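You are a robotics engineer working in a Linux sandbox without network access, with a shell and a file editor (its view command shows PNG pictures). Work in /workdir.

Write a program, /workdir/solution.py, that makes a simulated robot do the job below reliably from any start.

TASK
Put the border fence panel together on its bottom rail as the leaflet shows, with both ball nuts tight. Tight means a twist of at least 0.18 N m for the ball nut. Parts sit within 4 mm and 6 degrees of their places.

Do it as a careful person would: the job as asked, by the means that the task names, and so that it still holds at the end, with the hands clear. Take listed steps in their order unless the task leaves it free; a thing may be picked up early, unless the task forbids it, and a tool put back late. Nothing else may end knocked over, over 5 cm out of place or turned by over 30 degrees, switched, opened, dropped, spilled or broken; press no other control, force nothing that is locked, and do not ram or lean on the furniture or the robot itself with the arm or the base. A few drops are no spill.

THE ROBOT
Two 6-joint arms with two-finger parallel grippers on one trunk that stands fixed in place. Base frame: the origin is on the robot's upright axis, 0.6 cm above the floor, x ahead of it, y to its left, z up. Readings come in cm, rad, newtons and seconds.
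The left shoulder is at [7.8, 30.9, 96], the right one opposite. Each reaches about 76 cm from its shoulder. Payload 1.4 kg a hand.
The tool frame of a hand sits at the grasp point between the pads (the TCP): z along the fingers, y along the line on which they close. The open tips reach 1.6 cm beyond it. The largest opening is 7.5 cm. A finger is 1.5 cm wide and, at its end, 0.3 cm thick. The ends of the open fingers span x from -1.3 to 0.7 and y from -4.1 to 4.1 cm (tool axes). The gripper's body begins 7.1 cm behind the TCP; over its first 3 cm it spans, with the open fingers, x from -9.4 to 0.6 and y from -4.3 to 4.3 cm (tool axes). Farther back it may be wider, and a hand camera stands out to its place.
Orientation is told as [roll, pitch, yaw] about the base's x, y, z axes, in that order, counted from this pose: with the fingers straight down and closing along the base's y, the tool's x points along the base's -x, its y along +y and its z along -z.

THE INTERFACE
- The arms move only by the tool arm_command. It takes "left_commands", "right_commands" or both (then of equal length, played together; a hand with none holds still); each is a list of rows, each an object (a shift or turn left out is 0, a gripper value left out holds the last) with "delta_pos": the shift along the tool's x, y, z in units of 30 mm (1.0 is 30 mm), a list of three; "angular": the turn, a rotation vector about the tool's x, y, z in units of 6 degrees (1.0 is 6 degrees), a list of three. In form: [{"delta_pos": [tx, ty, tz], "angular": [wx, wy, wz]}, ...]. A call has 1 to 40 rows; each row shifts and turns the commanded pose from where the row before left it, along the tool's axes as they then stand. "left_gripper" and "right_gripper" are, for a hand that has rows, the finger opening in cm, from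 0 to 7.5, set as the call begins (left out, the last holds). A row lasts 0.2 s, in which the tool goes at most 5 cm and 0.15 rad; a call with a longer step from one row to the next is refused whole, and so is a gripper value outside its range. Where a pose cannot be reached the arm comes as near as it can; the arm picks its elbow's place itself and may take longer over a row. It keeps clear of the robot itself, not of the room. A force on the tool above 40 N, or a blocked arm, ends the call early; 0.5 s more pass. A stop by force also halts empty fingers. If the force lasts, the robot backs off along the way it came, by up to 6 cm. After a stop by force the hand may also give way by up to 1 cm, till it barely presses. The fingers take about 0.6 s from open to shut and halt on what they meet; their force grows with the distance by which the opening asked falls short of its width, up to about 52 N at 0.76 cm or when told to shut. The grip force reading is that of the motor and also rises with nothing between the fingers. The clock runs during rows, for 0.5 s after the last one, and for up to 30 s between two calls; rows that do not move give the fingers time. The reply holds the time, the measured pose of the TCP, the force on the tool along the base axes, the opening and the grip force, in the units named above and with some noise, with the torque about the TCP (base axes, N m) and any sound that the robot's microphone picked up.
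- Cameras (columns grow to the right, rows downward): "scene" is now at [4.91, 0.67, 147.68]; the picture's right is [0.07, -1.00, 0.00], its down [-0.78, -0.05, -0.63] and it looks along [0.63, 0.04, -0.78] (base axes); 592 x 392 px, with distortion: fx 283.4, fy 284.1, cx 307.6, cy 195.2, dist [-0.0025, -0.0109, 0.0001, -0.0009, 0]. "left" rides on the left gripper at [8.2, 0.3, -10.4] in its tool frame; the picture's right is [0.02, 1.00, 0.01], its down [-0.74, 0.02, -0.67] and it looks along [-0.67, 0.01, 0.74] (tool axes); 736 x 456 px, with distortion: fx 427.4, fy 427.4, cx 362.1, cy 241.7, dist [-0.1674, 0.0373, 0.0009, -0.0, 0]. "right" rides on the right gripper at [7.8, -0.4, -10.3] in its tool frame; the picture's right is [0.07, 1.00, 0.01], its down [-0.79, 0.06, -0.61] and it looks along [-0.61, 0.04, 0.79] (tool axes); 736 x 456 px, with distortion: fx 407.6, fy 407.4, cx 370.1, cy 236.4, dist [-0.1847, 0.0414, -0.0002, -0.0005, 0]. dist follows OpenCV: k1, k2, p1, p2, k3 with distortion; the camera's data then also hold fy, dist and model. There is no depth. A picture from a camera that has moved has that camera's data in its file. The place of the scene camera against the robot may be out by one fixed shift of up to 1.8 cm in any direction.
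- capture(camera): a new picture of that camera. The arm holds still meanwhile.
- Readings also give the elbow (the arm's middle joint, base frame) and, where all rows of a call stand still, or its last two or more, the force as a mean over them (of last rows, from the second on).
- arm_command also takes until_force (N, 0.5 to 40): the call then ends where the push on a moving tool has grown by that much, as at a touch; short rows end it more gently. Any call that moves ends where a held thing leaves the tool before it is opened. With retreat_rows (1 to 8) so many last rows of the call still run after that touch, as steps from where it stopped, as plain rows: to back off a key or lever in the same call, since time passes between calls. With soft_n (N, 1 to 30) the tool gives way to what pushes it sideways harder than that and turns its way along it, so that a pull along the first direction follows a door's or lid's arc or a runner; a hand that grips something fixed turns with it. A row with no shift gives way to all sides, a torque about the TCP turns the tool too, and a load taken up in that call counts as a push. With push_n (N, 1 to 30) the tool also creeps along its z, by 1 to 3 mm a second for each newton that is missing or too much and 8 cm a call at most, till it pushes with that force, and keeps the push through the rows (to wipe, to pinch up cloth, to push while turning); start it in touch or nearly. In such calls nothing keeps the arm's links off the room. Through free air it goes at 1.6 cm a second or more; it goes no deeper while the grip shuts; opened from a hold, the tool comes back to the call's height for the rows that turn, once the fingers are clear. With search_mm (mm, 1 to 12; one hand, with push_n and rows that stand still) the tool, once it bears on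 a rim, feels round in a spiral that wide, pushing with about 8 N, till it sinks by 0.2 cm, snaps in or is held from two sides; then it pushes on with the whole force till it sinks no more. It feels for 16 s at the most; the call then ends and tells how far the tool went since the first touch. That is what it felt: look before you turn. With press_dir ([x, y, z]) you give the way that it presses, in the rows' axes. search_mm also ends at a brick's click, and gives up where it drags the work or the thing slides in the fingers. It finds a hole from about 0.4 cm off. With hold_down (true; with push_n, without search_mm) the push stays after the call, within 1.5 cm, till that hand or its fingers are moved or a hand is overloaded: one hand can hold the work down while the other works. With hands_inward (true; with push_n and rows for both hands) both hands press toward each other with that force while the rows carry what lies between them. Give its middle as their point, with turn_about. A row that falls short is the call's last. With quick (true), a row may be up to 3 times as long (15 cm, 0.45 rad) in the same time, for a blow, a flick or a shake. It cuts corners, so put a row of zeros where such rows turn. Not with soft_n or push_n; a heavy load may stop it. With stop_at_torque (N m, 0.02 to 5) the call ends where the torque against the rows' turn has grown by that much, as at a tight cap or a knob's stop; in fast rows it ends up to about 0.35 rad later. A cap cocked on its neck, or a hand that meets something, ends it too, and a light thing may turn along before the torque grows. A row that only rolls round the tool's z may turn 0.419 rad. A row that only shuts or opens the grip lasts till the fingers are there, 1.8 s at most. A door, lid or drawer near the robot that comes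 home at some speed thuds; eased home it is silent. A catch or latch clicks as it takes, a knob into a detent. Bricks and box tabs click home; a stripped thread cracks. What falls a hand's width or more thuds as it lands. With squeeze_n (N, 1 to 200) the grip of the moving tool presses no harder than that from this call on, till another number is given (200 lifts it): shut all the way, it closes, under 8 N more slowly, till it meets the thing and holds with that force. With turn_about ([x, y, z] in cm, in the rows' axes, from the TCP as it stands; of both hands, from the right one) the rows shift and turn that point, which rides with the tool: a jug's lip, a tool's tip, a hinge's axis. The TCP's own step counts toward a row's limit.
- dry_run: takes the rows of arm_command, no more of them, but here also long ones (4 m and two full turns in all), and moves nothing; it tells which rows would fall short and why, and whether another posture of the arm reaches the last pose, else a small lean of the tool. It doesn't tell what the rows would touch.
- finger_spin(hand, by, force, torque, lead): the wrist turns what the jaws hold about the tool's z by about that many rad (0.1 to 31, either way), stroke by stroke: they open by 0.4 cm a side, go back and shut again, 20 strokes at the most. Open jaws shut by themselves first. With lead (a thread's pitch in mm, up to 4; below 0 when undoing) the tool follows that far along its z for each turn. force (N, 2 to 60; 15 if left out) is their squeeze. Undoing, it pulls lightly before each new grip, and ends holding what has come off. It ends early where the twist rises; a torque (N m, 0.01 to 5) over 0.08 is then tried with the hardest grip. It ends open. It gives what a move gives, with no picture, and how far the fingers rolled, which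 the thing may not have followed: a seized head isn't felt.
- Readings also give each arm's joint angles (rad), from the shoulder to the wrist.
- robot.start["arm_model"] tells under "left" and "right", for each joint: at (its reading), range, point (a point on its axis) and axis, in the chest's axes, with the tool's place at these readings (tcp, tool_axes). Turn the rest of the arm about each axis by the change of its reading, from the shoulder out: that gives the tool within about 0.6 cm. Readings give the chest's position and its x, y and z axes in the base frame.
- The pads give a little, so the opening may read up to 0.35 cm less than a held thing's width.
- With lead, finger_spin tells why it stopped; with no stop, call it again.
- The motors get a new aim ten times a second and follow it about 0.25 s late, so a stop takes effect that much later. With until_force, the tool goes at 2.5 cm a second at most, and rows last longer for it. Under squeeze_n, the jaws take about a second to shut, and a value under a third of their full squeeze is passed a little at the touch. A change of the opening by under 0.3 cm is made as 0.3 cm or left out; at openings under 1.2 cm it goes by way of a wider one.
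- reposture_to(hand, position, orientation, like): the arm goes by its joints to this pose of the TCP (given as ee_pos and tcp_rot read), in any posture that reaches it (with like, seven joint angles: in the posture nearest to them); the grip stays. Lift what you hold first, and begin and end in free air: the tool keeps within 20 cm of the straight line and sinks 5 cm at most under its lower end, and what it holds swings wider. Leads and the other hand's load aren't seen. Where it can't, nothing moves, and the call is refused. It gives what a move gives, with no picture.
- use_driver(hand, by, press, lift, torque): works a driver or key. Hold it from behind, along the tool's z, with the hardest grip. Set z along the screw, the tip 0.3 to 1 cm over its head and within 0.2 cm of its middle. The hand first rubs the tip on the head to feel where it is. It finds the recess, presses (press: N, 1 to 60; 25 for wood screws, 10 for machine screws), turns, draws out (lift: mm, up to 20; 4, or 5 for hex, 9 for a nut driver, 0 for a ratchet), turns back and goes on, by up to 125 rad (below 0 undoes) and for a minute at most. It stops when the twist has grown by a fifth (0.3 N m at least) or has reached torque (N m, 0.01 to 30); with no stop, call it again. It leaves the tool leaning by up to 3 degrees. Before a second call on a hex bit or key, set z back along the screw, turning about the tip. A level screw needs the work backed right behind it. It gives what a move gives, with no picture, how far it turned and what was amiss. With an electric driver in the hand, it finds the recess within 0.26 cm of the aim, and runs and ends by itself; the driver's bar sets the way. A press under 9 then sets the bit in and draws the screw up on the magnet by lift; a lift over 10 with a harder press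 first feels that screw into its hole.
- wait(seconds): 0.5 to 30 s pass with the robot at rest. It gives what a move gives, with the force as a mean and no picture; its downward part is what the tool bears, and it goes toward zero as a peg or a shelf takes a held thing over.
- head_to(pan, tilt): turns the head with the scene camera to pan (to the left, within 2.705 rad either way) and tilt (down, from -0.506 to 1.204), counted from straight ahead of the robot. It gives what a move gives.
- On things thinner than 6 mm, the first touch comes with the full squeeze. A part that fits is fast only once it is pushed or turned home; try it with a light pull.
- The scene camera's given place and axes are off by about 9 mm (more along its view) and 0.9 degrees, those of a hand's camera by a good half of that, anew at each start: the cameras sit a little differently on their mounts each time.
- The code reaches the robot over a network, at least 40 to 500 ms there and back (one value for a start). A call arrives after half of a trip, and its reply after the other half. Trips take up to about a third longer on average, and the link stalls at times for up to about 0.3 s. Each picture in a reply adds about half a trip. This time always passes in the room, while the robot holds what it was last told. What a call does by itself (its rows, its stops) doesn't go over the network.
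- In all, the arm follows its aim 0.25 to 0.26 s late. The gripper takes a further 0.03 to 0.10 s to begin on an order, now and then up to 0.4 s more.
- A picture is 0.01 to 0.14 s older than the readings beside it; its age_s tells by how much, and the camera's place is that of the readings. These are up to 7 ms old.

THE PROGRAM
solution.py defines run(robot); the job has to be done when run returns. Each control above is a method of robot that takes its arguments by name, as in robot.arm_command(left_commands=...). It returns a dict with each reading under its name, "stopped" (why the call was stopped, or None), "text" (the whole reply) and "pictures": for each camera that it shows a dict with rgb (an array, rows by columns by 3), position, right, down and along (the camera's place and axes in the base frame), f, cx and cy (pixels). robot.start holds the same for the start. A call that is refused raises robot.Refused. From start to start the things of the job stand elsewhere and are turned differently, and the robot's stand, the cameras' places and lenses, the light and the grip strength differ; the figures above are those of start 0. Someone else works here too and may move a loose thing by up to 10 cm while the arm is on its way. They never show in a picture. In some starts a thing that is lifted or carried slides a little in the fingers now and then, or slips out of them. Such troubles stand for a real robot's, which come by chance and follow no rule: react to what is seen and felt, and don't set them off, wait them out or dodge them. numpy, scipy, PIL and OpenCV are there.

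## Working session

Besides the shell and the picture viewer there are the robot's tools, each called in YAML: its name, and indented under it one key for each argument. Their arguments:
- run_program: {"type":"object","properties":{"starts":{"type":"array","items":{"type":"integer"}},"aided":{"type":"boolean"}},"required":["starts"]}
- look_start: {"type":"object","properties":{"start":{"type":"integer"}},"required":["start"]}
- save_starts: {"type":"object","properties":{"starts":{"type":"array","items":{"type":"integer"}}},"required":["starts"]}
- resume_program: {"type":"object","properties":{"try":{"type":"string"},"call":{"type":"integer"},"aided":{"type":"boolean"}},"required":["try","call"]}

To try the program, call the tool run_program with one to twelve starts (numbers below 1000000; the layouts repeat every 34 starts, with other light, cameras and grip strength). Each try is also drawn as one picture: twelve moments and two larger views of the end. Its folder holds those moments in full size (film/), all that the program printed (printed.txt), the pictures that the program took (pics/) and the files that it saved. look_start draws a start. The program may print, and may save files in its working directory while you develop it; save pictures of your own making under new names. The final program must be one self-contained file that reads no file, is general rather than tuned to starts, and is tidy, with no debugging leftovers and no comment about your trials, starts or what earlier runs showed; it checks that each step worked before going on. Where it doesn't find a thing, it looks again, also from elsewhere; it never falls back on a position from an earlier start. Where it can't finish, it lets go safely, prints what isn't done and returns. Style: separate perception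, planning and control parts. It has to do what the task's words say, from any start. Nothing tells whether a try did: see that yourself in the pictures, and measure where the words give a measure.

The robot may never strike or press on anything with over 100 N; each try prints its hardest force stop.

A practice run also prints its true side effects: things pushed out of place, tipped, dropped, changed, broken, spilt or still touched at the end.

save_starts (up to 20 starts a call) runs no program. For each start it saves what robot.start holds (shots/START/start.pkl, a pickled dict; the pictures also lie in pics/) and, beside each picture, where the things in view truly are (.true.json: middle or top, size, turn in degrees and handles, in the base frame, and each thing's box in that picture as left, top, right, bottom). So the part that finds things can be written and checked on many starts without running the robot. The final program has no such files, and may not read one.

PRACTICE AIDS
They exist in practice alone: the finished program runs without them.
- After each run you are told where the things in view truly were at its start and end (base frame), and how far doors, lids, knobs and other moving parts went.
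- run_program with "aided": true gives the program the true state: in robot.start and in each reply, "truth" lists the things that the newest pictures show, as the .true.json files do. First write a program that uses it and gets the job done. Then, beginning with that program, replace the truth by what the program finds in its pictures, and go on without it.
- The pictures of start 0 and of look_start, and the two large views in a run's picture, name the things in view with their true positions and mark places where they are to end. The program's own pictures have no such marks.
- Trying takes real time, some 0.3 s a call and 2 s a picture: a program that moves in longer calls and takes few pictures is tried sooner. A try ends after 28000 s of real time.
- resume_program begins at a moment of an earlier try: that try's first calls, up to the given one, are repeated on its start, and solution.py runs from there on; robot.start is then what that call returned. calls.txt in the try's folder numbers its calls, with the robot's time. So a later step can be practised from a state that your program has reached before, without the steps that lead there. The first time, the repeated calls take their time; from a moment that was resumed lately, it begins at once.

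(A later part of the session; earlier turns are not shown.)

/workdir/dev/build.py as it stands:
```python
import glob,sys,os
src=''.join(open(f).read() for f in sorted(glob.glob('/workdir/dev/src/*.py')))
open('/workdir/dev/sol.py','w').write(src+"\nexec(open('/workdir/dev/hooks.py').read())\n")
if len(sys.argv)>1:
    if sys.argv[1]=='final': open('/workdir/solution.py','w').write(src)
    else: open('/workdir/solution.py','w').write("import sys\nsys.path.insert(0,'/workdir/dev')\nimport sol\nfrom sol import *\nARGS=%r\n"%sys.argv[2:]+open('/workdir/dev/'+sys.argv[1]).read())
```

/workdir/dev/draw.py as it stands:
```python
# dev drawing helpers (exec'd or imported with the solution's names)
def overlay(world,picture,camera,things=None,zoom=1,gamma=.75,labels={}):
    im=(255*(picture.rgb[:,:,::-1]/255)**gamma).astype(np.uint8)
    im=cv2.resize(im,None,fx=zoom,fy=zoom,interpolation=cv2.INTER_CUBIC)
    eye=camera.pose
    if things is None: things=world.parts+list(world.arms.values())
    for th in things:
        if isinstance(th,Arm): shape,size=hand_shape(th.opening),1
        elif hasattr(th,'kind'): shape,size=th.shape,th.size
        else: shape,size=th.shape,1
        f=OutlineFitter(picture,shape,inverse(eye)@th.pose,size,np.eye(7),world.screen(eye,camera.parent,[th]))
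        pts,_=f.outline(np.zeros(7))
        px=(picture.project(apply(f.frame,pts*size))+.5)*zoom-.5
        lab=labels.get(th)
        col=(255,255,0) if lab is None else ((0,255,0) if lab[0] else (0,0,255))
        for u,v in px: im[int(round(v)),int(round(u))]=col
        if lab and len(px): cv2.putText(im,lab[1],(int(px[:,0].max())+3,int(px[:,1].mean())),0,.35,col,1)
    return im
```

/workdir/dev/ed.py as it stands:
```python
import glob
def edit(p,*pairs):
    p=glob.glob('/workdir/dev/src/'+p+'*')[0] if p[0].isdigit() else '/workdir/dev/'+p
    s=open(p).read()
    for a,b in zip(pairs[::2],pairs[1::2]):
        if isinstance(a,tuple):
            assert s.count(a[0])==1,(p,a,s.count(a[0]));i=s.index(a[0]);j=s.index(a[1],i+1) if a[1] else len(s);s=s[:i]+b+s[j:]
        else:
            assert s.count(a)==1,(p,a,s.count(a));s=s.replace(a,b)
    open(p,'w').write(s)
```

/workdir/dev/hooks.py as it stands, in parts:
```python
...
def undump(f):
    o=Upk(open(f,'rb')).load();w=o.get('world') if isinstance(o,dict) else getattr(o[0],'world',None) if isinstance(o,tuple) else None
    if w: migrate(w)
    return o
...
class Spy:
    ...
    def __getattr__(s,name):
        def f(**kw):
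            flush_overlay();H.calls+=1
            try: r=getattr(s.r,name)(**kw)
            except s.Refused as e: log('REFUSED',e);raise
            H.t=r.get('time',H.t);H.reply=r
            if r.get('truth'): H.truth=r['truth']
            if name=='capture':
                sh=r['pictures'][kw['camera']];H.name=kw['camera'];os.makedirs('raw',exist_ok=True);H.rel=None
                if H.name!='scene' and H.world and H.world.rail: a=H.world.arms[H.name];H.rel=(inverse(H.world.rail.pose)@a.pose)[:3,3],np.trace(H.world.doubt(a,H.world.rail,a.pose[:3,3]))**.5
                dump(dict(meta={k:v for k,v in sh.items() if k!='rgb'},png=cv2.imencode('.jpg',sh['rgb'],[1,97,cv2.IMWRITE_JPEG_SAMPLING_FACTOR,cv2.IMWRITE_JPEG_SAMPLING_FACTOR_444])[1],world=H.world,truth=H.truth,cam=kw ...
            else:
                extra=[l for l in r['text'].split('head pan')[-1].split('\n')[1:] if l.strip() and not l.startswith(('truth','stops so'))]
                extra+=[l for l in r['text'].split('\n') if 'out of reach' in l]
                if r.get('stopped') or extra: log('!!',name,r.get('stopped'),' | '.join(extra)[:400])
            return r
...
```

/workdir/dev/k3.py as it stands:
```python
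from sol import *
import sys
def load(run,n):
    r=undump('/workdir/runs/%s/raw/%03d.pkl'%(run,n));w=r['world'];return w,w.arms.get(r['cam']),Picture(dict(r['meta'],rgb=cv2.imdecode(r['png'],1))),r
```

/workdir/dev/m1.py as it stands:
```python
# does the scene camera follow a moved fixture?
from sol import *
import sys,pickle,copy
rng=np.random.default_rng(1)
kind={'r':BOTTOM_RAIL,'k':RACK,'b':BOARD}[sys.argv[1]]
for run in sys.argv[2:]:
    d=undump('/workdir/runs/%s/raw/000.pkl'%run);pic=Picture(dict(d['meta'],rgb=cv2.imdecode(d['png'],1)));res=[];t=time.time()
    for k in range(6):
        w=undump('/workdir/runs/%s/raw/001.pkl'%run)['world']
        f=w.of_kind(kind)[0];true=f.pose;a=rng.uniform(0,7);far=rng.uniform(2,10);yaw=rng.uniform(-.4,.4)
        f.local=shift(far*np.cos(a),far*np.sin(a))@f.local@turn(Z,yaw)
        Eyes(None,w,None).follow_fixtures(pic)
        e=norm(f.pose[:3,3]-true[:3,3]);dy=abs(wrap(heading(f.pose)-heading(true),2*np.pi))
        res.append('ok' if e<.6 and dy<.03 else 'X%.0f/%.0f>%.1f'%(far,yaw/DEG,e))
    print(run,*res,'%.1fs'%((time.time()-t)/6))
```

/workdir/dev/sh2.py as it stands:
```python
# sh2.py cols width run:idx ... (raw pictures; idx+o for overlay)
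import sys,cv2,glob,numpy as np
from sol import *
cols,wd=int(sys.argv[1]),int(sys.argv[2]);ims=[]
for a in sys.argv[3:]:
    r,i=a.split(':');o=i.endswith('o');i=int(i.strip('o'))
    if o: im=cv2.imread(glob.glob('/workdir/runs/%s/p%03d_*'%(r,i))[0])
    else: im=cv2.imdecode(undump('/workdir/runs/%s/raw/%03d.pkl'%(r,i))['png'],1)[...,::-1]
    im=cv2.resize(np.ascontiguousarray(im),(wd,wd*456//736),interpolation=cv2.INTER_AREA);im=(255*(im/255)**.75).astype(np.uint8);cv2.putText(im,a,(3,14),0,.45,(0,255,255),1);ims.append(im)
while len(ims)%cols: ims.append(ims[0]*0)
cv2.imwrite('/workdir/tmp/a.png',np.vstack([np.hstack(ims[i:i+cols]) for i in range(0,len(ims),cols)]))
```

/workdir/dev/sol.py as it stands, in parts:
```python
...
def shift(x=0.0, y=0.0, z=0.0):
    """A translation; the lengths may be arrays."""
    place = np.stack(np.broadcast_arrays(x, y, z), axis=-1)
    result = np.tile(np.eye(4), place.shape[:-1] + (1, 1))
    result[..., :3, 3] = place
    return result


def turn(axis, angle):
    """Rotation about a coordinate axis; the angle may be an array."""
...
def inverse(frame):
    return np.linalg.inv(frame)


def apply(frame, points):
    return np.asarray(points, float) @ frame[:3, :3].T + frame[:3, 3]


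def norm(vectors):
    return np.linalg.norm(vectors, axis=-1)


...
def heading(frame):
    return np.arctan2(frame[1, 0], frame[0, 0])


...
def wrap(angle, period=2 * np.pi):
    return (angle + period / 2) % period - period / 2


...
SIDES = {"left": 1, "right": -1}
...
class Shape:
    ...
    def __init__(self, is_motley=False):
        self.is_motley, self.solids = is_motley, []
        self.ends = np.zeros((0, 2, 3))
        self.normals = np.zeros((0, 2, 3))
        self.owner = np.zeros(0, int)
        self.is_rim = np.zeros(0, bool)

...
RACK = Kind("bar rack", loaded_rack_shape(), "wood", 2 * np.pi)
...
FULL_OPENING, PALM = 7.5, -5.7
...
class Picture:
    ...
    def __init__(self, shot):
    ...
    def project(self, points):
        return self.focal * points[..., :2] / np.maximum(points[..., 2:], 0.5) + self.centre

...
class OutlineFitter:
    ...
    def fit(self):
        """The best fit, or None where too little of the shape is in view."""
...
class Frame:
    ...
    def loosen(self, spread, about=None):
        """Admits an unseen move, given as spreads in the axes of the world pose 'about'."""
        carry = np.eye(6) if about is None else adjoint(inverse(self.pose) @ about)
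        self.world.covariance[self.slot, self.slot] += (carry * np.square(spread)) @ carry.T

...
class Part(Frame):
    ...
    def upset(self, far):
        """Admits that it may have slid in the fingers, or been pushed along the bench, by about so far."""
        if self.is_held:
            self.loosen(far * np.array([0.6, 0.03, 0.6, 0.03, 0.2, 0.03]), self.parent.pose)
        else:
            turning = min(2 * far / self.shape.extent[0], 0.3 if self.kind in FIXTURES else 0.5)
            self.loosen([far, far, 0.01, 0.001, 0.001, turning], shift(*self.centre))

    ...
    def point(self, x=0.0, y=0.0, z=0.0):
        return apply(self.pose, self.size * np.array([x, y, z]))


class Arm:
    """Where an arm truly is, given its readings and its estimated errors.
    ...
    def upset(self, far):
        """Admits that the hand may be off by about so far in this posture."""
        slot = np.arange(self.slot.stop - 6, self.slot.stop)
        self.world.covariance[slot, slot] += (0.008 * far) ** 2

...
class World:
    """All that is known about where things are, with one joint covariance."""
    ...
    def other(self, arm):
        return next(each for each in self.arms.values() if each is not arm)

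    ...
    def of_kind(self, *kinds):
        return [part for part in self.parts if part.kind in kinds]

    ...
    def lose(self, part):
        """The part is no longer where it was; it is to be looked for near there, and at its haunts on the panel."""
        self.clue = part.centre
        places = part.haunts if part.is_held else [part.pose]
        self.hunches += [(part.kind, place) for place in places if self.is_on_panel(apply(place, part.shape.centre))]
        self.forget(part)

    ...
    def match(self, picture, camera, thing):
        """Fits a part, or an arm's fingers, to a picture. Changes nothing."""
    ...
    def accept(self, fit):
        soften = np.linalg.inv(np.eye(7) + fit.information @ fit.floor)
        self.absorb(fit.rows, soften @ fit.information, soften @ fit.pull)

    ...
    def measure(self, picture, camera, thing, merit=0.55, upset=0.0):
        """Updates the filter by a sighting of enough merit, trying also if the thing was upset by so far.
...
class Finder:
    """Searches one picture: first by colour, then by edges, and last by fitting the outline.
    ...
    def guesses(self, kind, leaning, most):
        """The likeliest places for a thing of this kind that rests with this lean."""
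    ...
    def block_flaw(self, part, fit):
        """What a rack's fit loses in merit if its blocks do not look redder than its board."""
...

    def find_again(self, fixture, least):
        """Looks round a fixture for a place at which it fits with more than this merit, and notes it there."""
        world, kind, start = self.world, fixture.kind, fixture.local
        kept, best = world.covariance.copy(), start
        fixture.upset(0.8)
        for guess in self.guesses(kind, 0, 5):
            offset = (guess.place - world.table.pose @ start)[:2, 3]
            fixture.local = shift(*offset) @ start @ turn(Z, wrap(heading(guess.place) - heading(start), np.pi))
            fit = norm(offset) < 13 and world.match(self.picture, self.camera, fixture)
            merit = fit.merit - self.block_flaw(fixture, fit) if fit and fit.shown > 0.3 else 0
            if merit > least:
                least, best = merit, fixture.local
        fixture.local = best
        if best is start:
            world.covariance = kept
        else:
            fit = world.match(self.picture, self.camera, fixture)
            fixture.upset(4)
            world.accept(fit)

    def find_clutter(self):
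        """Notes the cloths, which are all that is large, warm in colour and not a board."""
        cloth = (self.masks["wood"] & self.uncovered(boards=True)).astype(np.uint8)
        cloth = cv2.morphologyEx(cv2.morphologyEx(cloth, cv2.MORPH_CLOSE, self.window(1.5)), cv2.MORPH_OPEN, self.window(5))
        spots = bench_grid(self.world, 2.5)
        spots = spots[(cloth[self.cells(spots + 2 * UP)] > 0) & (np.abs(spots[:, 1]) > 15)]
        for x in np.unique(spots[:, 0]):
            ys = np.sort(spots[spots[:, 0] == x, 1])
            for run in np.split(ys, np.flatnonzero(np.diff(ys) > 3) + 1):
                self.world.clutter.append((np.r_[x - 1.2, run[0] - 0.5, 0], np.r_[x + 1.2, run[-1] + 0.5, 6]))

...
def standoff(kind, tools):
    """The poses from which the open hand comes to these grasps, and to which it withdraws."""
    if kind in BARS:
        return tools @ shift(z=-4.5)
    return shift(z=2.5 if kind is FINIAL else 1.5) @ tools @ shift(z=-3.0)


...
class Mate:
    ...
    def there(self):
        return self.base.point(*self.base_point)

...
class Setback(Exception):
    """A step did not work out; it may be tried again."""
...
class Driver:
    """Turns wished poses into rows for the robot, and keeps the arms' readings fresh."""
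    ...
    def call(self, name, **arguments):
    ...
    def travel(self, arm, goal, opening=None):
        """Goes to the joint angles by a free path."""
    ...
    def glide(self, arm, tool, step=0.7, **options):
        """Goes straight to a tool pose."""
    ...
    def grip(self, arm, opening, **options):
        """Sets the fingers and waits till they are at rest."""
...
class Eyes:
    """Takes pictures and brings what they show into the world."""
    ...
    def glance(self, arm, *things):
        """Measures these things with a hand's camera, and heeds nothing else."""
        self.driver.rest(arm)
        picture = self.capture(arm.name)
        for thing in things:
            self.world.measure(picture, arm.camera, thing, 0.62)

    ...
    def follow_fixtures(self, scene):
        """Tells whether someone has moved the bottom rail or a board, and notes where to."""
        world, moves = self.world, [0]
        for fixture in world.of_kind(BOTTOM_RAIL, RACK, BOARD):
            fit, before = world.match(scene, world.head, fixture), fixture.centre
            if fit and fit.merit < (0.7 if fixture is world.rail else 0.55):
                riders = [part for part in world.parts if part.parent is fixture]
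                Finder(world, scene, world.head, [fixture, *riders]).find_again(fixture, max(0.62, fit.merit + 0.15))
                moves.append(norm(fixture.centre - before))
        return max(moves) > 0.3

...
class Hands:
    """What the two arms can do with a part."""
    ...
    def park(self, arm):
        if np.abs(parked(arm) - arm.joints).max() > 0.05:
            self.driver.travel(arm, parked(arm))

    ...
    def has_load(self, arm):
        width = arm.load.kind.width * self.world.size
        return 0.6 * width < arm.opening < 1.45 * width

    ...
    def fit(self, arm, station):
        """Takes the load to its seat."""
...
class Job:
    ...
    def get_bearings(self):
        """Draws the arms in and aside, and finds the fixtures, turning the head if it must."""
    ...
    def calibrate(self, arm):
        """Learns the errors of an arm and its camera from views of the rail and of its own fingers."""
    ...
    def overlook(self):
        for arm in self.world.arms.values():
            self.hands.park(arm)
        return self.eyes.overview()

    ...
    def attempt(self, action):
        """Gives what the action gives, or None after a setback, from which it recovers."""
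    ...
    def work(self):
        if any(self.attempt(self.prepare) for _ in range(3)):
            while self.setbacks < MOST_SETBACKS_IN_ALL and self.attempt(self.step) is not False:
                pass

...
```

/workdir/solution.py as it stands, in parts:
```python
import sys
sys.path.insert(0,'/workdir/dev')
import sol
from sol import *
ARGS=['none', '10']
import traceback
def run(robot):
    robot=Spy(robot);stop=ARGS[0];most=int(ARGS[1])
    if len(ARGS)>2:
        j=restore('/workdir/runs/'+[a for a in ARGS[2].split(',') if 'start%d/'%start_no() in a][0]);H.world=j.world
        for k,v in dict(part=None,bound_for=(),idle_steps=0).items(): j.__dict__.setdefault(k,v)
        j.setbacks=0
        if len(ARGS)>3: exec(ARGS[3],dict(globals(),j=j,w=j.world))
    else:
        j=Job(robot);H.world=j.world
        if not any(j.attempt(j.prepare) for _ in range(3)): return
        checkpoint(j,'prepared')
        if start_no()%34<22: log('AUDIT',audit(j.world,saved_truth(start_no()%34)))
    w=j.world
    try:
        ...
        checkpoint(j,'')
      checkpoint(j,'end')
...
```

```bash
cd /workdir/dev; export OMP_NUM_THREADS=1; python3 - <<'E'
from k3 import *
ims=[]
def crop(w,p):
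    im=overlay(w,p,w.head,zoom=4);c=(p.project(apply(inverse(w.head.pose),w.of_kind(RACK)[0].centre))*4).astype(int);c=np.maximum(c,250);return im[c[1]-250:c[1]+200,c[0]-250:c[0]+250]
for run,n in (('042_start11',0),('042_start17',0),('042_start34',64)):
    w,a,p,r=load(run,n)
    if n==0: w=undump('/workdir/runs/%s/raw/001.pkl'%run)['world']
    f=w.of_kind(RACK)[0];F=Finder(w,p,w.head,[f]);fit=w.match(p,w.head,f);print(run,f.point(),heading(f.pose),fit.merit,F.block_flaw(f,fit),fit.change,f.shape.boxes[0]);a=crop(w,p)
    if n==0: f.local=shift(5,3)@f.local
    Eyes(None,w,None).follow_fixtures(p);fit=w.match(p,w.head,f);print('  ',f.point(),heading(f.pose),fit.merit,F.block_flaw(f,fit));ims.append(np.vstack([a,crop(w,p)]))
cv2.imwrite('/workdir/tmp/a.png',np.hstack(ims))
E
```

```text
042_start11 [48.39 29.32 73.2 ] -1.5325113923271212 0.8194687641014631 0.0 [-0.63  1.11 -1.69  0.01 -0.01 -0.01 -0.  ] [[-13.15 -14.3    0.  ]
 [ 13.15  13.     0.9 ]]
   [45.48 29.18 73.2 ] -1.537914522741873 0.8340304287565725 0.0
042_start17 [32.23 60.27 73.51] -1.345652541570209 0.7722631978080299 0.0 [ 0.21 -0.12  0.26  0.01 -0.   -0.    0.  ] [[-13.15 -14.01   0.  ]
 [ 13.15  14.03   0.9 ]]
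   [29.57 59.99 73.53] -1.3502595052264956 0.7774427384810672 0.0
042_start34 [43.23 20.37 73.48] -1.263515354438115 0.42291202722145366 0.0 [-0.03  0.73 -1.1   0.   -0.    0.01 -0.  ] [[-13.15 -11.08   0.  ]
 [ 13.15  16.53   0.9 ]]
   [42.15 19.52 73.48] -1.2443417874973692 0.7325029861457707 0.12613013
```

View /workdir/tmp/a.png

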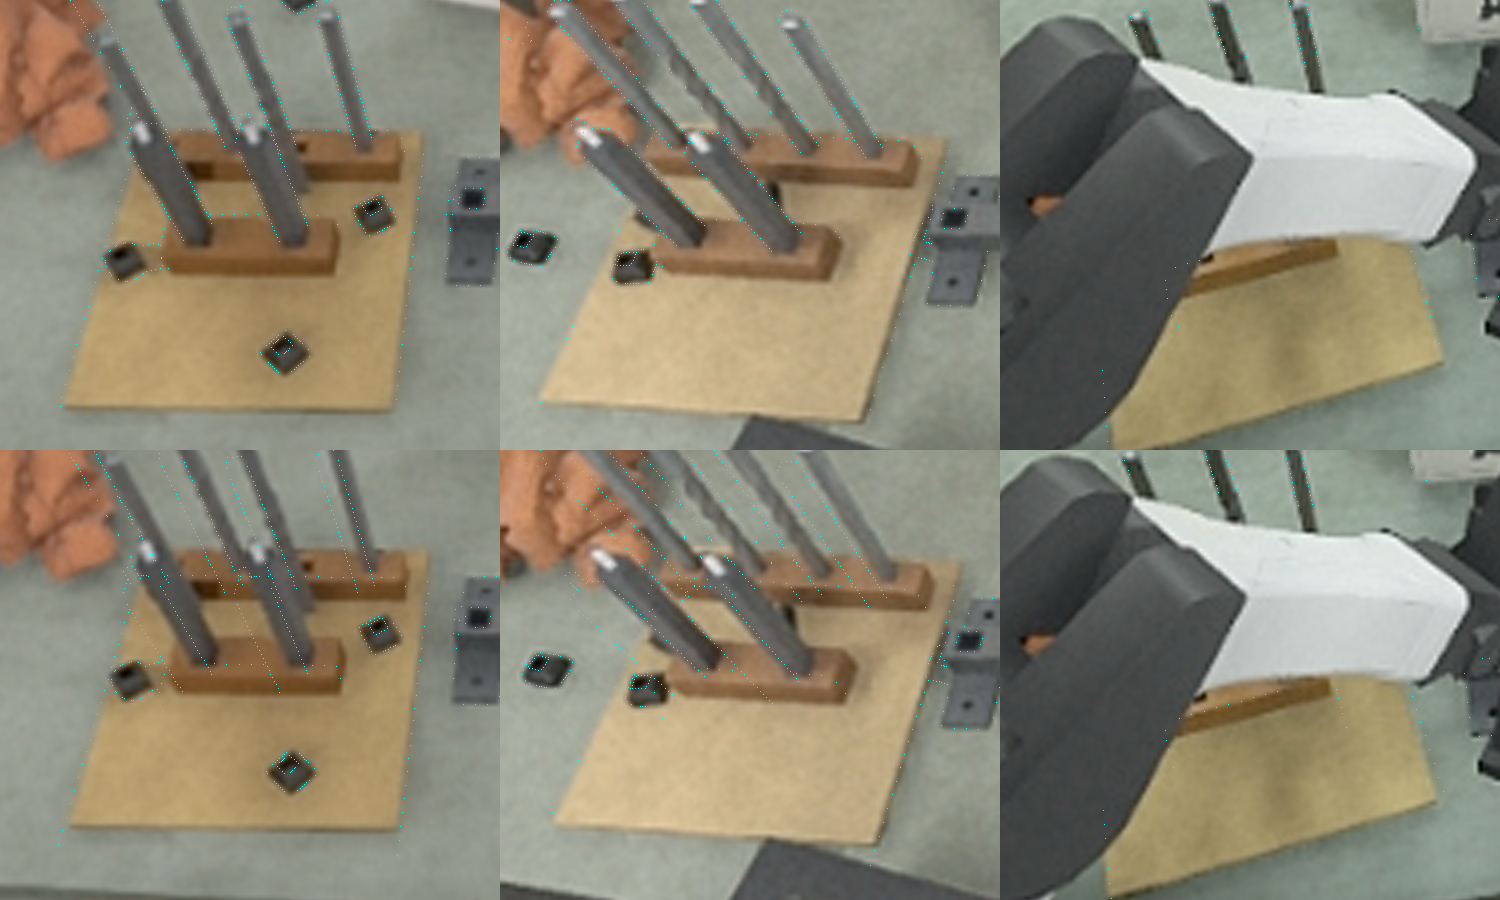

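```bash
cd /workdir/dev; python3 - <<'E'
from ed import edit
edit('40',('''    def find_again''','''    def find_clutter'''),'''    def joint_merit(self):
        """How well the unknown parts fit where they are thought to be."""
        fits = [(part, self.world.match(self.picture, self.camera, part)) for part in self.unknown]
        return np.mean([fit.merit - self.block_flaw(part, fit) if fit and fit.shown > 0.3 else 0.3 for part, fit in fits])

    def find_again(self, fixture):
        """Looks round a fixture for a place where it fits clearly better with all that is on it, and notes it there."""
        world, start, kept = self.world, fixture.local, self.world.covariance.copy()
        best, least = start, max(0.6, self.joint_merit() + 0.15)
        fixture.upset(0.8)
        for guess in self.guesses(fixture.kind, 0, 5):
            offset = (guess.place - world.table.pose @ start)[:2, 3]
            fixture.local = shift(*offset) @ start @ turn(Z, wrap(heading(guess.place) - heading(start), np.pi))
            merit = self.joint_merit() if norm(offset) < 13 else 0
            if merit > least:
                least, best = merit, fixture.local
        fixture.local = best
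        fit = best is not start and world.match(self.picture, self.camera, fixture)
        world.covariance = kept
        if fit:
            fixture.upset(4)
            world.accept(fit)

''')
edit('65','if fit and fit.merit < (0.7 if fixture is world.rail else 0.55):','if fit and fit.merit < (0.7 if fixture is world.rail else 0.55 * (fit.shown > 0.6)):',
 '.find_again(fixture, max(0.62, fit.merit + 0.15))','.find_again(fixture)')
E
python3 build.py; export OMP_NUM_THREADS=1; for k in k r; do python3 m1.py $k 042_start14 042_start11 042_start17 042_start20 042_start34 ; done
```

```text
042_start14 ok ok ok ok ok X3/-4>3.1 1.5s
042_start11 ok ok ok ok ok ok 1.6s
042_start17 X6/-2>0.6 X7/16>0.6 X4/16>4.1 X6/12>0.6 X9/8>0.6 X4/14>3.5 1.1s
042_start20 ok ok ok ok ok ok 1.7s
042_start34 ok X7/19>2.8 ok X8/-13>2.8 ok X5/-8>2.8 1.6s
042_start14 ok ok ok ok ok ok 1.1s
042_start11 ok ok ok ok ok ok 0.9s
042_start17 ok ok ok ok ok ok 1.2s
042_start20 ok ok ok ok ok ok 2.0s
042_start34 ok ok ok ok ok ok 1.0s
```

```bash
cd /workdir/dev; python3 - <<'E'
from ed import edit
edit('80',('''    def __init__(self, robot):''','''    def get_bearings'''),'''    def __init__(self, robot):
        self.robot, self.world = robot, World()
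        self.part, self.bound_for = None, ()
        self.setbacks, self.idle_steps, self.may_skip = 0, 0, False

    def start_afresh(self):
        """Forgets all but what the arms were last told."""
        start, former, self.world = self.robot.start, self.world.arms, World()
        for name in SIDES:
            arm = self.world.arms[name] = Arm(self.world, name, start, start["pictures"][name])
            arm.command = former.get(name, arm).command
        self.driver = Driver(self.robot, self.world)
        self.eyes = Eyes(self.robot, self.world, self.driver)
        self.hands = Hands(self.world, self.driver, self.eyes)
        self.driver.call("wait", seconds=0.5)

''',('''    def prepare(self):''','''    def take_stock'''),'''    def has_rail_moved(self):
        before = self.world.rail.centre
        self.overlook()
        return norm(self.world.rail.centre - before) > 0.5

    def prepare(self):
        self.start_afresh()
        scene = self.get_bearings()
        for arm in self.world.arms.values():
            self.calibrate(arm)
        if self.has_rail_moved():
            raise Setback("the bottom rail was moved while the arms took their bearings from it")
        self.attempt(functools.partial(self.search, scene, 25))
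        return True

    def recover(self):
        """After a setback: lets an empty hand open, and takes the hands up from the work.
        If a hand has missed the bottom rail, either that or the hand is not where it was thought to be."""
        part = self.world.load
        if part and self.hands.has_load(part.parent):
            self.driver.glide(part.parent, shift(z=2) @ part.parent.pose)
        elif part:
            self.world.lose(part)
            self.driver.grip(part.parent, part.kind.width + 1.5)
            self.driver.glide(part.parent, standoff(part.kind, part.parent.pose))
        arm, self.eyes.puzzled_arm = self.eyes.puzzled_arm, None
        if arm and not self.has_rail_moved():
            arm.foot.loosen(FOOT_SPREAD)
            self.calibrate(arm)

''','''        world = self.world
        self.eyes.glance(arm, arm)
''','''        world = self.world
        self.hands.park(world.other(arm))
        self.eyes.glance(arm, arm)
''')
edit('30','''turn(Y, -0.015), [2.5, 2.0, 1.5, 0.006, 0.01, 0.005])''','''turn(Y, -0.015), FOOT_SPREAD)''','''LARGEST_ELBOW_ERROR = 0.15
''','''FOOT_SPREAD = (2.5, 2.0, 1.5, 0.006, 0.01, 0.005)
LARGEST_ELBOW_ERROR = 0.15
''')
edit('65','''        self.robot, self.world, self.driver = robot, world, driver
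''','''        self.robot, self.world, self.driver = robot, world, driver
        self.puzzled_arm = None
''','''                    fit = world.measure(picture, arm.camera, thing, least)
''','''                    fit = world.measure(picture, arm.camera, thing, least)
                if thing is world.rail and fit and fit.merit < 0.45:
                    self.puzzled_arm = arm
                    raise Setback("the bottom rail is not to be seen where it was")
''')
edit('70','''        """Takes the open hand to the first of the view points that it can get to."""''','''        """Takes the hand, wide open unless it holds something, to the first of the view points that it can get to."""''',
'''self.driver.travel(arm, joints, FULL_OPENING)''','''self.driver.travel(arm, joints, None if arm.load else FULL_OPENING)''')
E
python3 build.py; ./R 042_start47 795 835 "" 230; ./J 042_start47 812 826 | cut -c1-150
```

```text
[799 1620]    settle 5 1.02 [-0.   -0.09 -0.26] -> [ 0.08 -0.04 -0.06] F [2.5 2.9 0. ]
[802 1623]    depth [-0.06  0.11 -0.73] [ -3.45 -14.99  10.97  -8.16  10.09  -6.83]
[802 1623] pic 160 right d0.03/0.09 tw:0.97/1 fi:0.72/0 pu:0.92/11 po:0.96/5 pl:0.97/0 tw:0.93/1 fi:0.79/15 !fi:0.69/13 nu:0.91/2
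[808 1632] PUT bud finial (-2.8, np.float64(0.22)) true [-2.86  0.01 24.19] yaw 1 tilt 0 | believed [-2.81 -0.06 24.14] yaw 0.1 lean 1.2
[808 1632] pic 161 right d0.07/0.24 fi:0.88/5 pu:0.97/3 tw:0.79/2 tw:0.95/1 fi:0.81/2 fi:0.77/12 nu:0.93/0 nu:1.00/0
[809 1632] MOVE bud finial right [ 25.75 -36.72  77.73] cost 0.3 hold [-0.   -0.25  1.93] tilt 22 open 3.7 2.8
[812 1642] pic 163 right d0.03/0.14 fi:0.93/2
[813 1643]    settle 1 0.21 [-0.08 -0.31 -0.04] -> [ 0.01 -0.02 -0.03] F [0.5 0.3 2.9]
[815 1647]    settle 1 1.03 [-0.03 -0.13  0.13] -> [ 0.01 -0.03  0.12] F [ 1.7  1.6 -1.4]
[820 1653] pic 164 right d0.00/0.14 !fi:0.53/20
[821 1656] !! arm_command stopped in row 6 (right hand): the force on the tool passed its limit at 47 N (the readings are from after the stop); the commanded pose is now the measured one stops so far: 1, the hardest at 47 N | stop
[822 1658] !! arm_command None stops so far: 1, the hardest at 47 N
[823 1660] !! arm_command None stops so far: 1, the hardest at 47 N
[824 1663] !! arm_command None stops so far: 1, the hardest at 47 N
[825 1664] !! arm_command None stops so far: 1, the hardest at 47 N
[826 1664] SETBACK the bud finial does not sit in the fingers as it should
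[826 1664] pic 165 right d0.00/0.14 fi:0.93/0
[827 1664] MOVE bud finial right [ 25.69 -36.72  77.69] cost 0.6 hold [ 0.   -0.27  1.98] tilt 22 open 3.7 2.8
[828 1669] !! arm_command None stops so far: 1, the hardest at 47 N
[829 1670] !! arm_command None stops so far: 1, the hardest at 47 N
[830 1670]    settle 0 0.50 [-0.04  0.1   0.03] -> [-0.04  0.1   0.03] F [ 2.18 -0.77  0.  ]
[830 1670] pic 167 right d0.02/0.14 fi:0.94/3
[831 1674] !! arm_command None stops so far: 1, the hardest at 47 N
[832 1674] !! arm_command None stops so far: 1, the hardest at 47 N
[832 1674]    settle 1 0.79 [ 0.04 -0.19 -0.01] -> [-0.01  0.09  0.01] F [0.8 1.1 2.4]
[833 1676] !! arm_command None stops so far: 1, the hardest at 47 N
[834 1677] !! arm_command None stops so far: 1, the hardest at 47 N
[835 1679] !! arm_command None stops so far: 1, the hardest at 47 N
813 r 3.66 -0.175 -0.213 1.128 0.387 -0.335 0.867 | -8 5 7 -7 -5 -6 | F 0 0 3
814 r 3.66 -0.216 0.070 1.209 0.009 -0.323 0.829 | -11 2 3 0 12 -16 | F -1 1 2
815 r 3.66 -0.230 0.068 1.209 0.007 -0.309 0.808 | -2 -12 4 -1 3 -4 | F 2 2 -1
816 r 2.08 -0.229 0.068 1.209 0.007 -0.310 0.810 | -4 -11 4 -1 5 -6 | F 1 1 -0
817 r 2.08 -0.229 0.068 1.209 0.007 -0.310 0.810 | -4 -11 4 -1 5 -6 | F 1 0 0
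818 r 2.17 -0.227 -0.105 1.154 0.236 -0.305 0.808 | 5 -13 -13 10 1 -3 | F -2 0 -3
819 r 2.17 -0.225 -0.105 1.153 0.236 -0.305 0.808 | 3 -12 -12 8 2 -4 | F 0 -0 -4
821 r 2.14 -0.225 -0.037 1.170 0.158 -0.321 0.810 | 0 0 0 0 0 0 | F -1 1 4
822 r 3.75 -0.223 -0.037 1.169 0.159 -0.322 0.810 | -2 1 1 -1 0 0 | F 0 0 0
823 r 3.75 -0.171 -0.265 1.082 0.496 -0.337 0.869 | 0 -14 -20 18 -3 -5 | F -0 -1 -2
824 r 7.44 -0.525 0.276 0.591 0.696 0.052 1.286 | -7 5 -5 4 10 9 | F -3 2 -1
825 r 7.44 -0.525 0.276 0.591 0.696 0.052 1.286 | -5 8 -6 6 9 7 | F -2 2 0
```

```bash
cd /workdir/dev; python3 sh2.py 2 736 042_start47:163o 042_start47:164o 042_start47:165o 042_start47:168o; ./R 042_start47 836 850 "stops so far" 230
```

```text
[837 1680] pic 168 right d0.00/0.14 fi:0.89/1
[837 1680] CHECKPOINT  real 2543s
[837 1680] MOVE bud finial right [ 25.57 -36.6   81.11] cost 0.0 hold [ 0.   -0.23  1.92] tilt 23 open 3.3 2.8
[841 1689] doubt 0.05978820867166707 true [ 2.77 -0.   26.1 ] yaw 0 tilt 4 | believed [ 2.88  0.05 26.01] yaw -0.1 lean 2.3
[841 1689] pic 169 right d0.03/0.14 bo:1.00/0 tw:0.69/1 fi:0.88/12 pu:0.88/19 po:0.90/0 !tw:0.68/2 pl:0.93/3 fi:0.80/9 fi:0.87/4 nu:0.99/1 fi:0.79/1
[845 1694]    settle 4 1.18 [-0.21  0.05  0.26] -> [ 0.08 -0.04 -0.09] F [3.4 3.6 0.1]
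[847 1696]    depth [-0.04  0.08 -0.98] [-4.45  8.95  8.42 -7.2   7.35 -4.32]
[847 1696] pic 170 right d0.02/0.10 bo:1.00/1 tw:0.78/1 fi:0.87/1 pu:0.89/18 pl:0.94/0 po:0.86/1 !tw:0.66/1 pl:0.89/3 fi:0.80/7 fi:0.84/3 nu:0.98/1 fi:0.79/2
```

View /workdir/tmp/a.png

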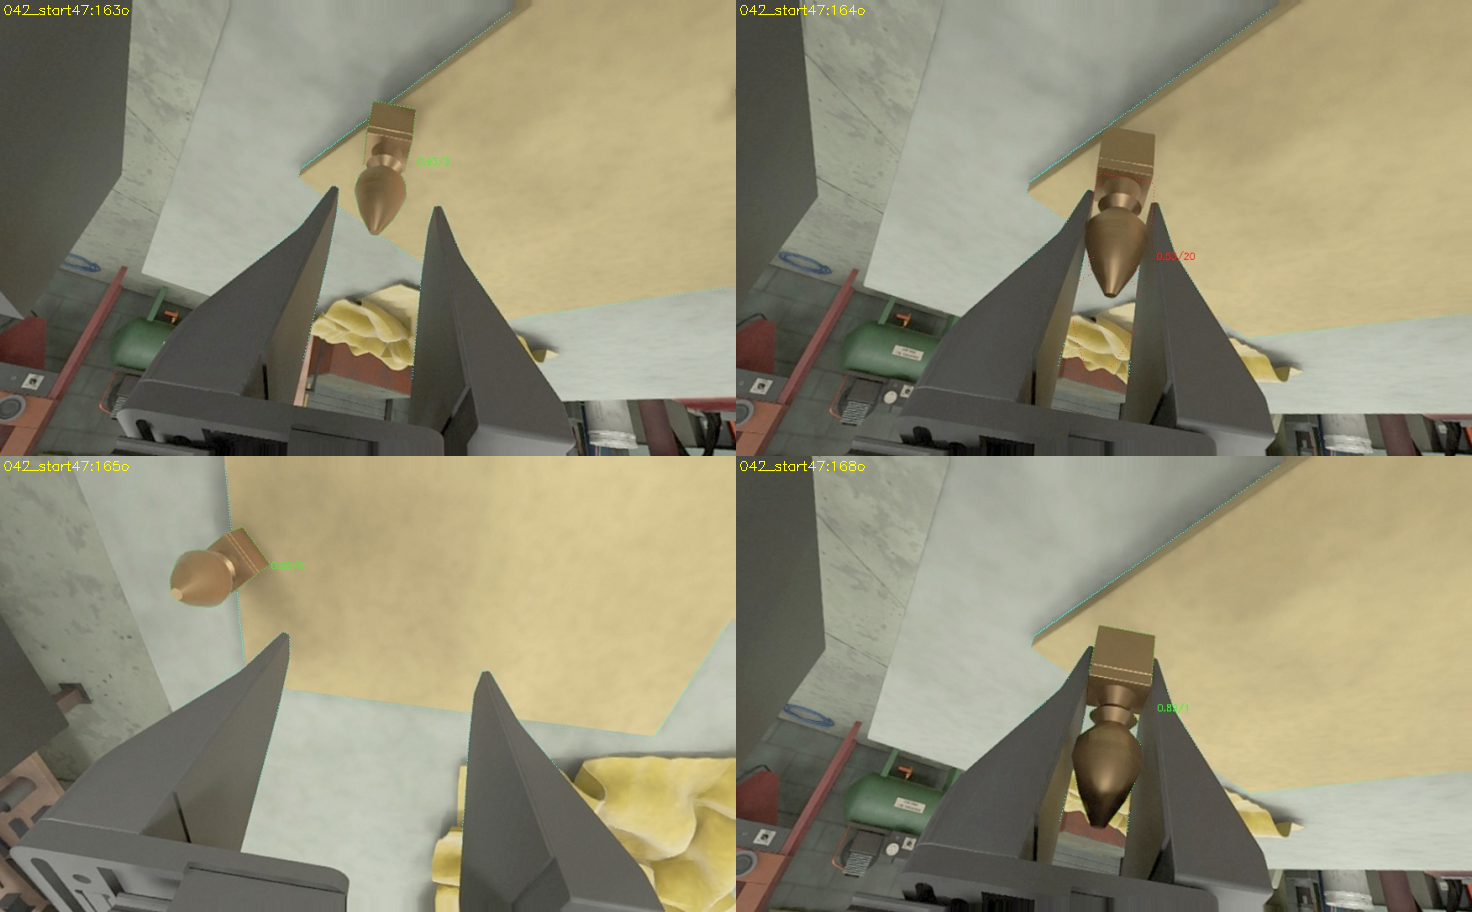

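```bash
cd /workdir/dev; python3 - <<'E'
from ed import edit
edit('70','driver.glide(arm, source.pose @ move.hold, free=False)','driver.glide(arm, source.pose @ move.hold, 0.25, free=False, until_force=14)')
E
sed -i "s/not l.startswith(('truth','stops so'))/not l.strip().startswith(('truth','stops so'))/" hooks.py; grep -n "stops so far" /workdir/runs/042_start47/log.txt | head -2 | cut -c1-50; ./R 042_start21 195 290 "" 200 | grep -v settle | cut -c1-165 | head -70
```

```text
411:[821 1656] !! arm_command stopped in row 6 (ri
412:[822 1658] !! arm_command None stops so far: 1
[195 375] MOVE picket shoe right [28.07  1.04 75.28] cost 0.1 hold [-0.09 -0.    1.87] tilt 4 open 4.4 8.4
[199 388] pic 51 right d0.07/0.14 sh:1.00/15 ba:0.98/6
[207 396] pic 52 right d0.02/0.12 sh:0.78/1 ba:0.97/2
[207 396] MOVE picket shoe right [28.34  0.94 78.85] cost 0.0 hold [-0.09 -0.    1.73] tilt 4 open 3.9 8.4
[211 406] pic 53 right d0.04/0.13 bo:0.98/1 sh:0.88/8 pu:0.97/22 sh:0.95/10 fi:0.90/3 sh:0.94/7
[223 416] PUT picket shoe (8.4, np.float64(0.42)) true [ 8.47 -0.09  4.5 ] yaw 0 tilt 0 | believed [ 8.41 -0.13  4.52] yaw -0.2 lean 0.3
[223 416] pic 54 right d0.10/0.25 bo:0.97/1 sh:0.90/10 pu:0.97/14 sh:0.97/9 sh:0.92/6 fi:1.00/6 fi:0.99/4 sh:0.86/8
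[224 416] MOVE plain picket left [57.15 23.84 85.17] cost 0.0 hold [ 0.   -0.26 14.35] tilt 40 open 2.8 -8.4
[227 424] pic 56 left d0.17/0.17 pl:0.89/4 tw:0.85/11 tw:0.84/7 pl:0.93/4
[237 435] pic 57 left d0.04/0.16 pl:0.97/8 tw:0.86/8 tw:0.85/6
[237 435] MOVE plain picket left [57.54 23.77 90.44] cost 0.0 hold [-0.05 -0.1  14.39] tilt 43 open 2.3 -8.4
[242 446] pic 58 left d0.13/0.16 pl:0.92/1 tw:0.94/5 pl:0.91/4 fi:1.00/1
[245 451] doubt 0.03794297092710831 true [-8.57 -0.44 13.4 ] yaw 0 tilt 0 | believed [-8.58 -0.38 15.53] yaw -0.2 lean 0.5
[245 451] pic 59 right d0.05/0.15 bo:0.90/2 !sh:0.41/11 pl:0.75/10 sh:0.89/4
[249 456]    depth [ 0.03 -0.11 -0.84] [ 3.77 13.65  8.52 -3.19 -8.91  8.44]
[250 458]    depth [ 0.04 -0.14 -0.18] [ -1.83  20.09  22.25 -21.03  -8.25   7.23]
[251 464]    depth [-0.01 -0.16 -0.16] [  3.18   2.47  25.31  12.05 -15.13   9.45]
[254 466] pic 60 left d0.05/0.26 pl:0.87/0 tw:0.88/5 pl:0.96/2 fi:0.93/1
[257 468] pic 61 right d0.05/0.28 bo:0.97/1 pl:0.90/0 sh:0.73/2 sh:0.84/7 fi:0.97/2 sh:0.90/3
[260 472] doubt 0.04447481105008021 true [-8.45 -0.01 12.  ] yaw 1 tilt 0 | believed [-8.46 -0.02 14.15] yaw 0.3 lean 0.2
[260 472] pic 62 right d0.05/0.14 bo:0.96/3 pl:0.84/1 sh:0.90/5 sh:0.79/1 sh:0.86/2
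[261 474]    depth [-0.03  0.04 -0.28] [  1.42  20.11  20.51 -22.72  -1.78   3.07]
[262 480]    depth [-0.05 -0.04 -0.2 ] [  1.79   5.54  20.08  14.98 -10.27   3.07]
[265 482] pic 63 left d0.04/0.25 pl:0.85/0 tw:0.93/7 pl:0.96/1 fi:0.96/1
[268 484] pic 64 right d0.01/0.27 bo:0.93/1 pl:0.97/0 !sh:0.67/3 sh:0.83/2 sh:0.89/7
[271 489] doubt 0.04145582853299577 true [-8.35  0.01 11.8 ] yaw 0 tilt 0 | believed [-8.43 -0.06 14.03] yaw 0.2 lean 0.1
[271 489] pic 65 right d0.05/0.15 bo:0.97/1 pl:0.96/1 sh:0.81/3 sh:0.87/9 sh:0.99/4
[272 491]    depth [ 0.   -0.02 -0.24] [  3.25  21.54  18.22 -18.17  -6.06   1.71]
[273 497]    depth [ 0.1   0.07 -0.18] [-0.99  9.4  13.85 20.58 -8.75  5.5 ]
[276 499] pic 66 left d0.05/0.26 pl:0.77/2 tw:0.89/2 pl:0.95/2 fi:0.92/0
[279 502] pic 67 right d0.07/0.28 bo:0.96/1 pl:0.83/1 sh:0.82/2 sh:0.93/8 sh:0.82/1 fi:0.88/2 sh:0.89/2
[282 509] doubt 0.026884574456176043 true [-8.45 -0.01 12.  ] yaw 0 tilt 0 | believed [-8.43 -0.04 14.19] yaw -0.3 lean 0.3
[282 509] pic 68 right d0.03/0.12 bo:0.99/1 pl:0.94/2 sh:0.93/4 !sh:0.41/2 nu:0.97/2
[283 512]    depth [ 0.    0.02 -0.21] [ -4.63  22.99  18.36 -21.36  10.16  -3.6 ]
[284 517]    depth [ 0.01 -0.05 -0.17] [ 0.66  3.02 26.2   9.63 -9.92  7.16]
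[284 517] SETBACK the plain picket does not go in
[285 518] MOVE plain picket left [45.33 -6.19 89.44] cost 0.0 hold [-0.04  0.27 14.76] tilt 42 open 2.3 -8.4
[290 525] pic 69 left d0.01/0.26 pl:0.90/1 tw:0.94/2 pl:0.89/4
```

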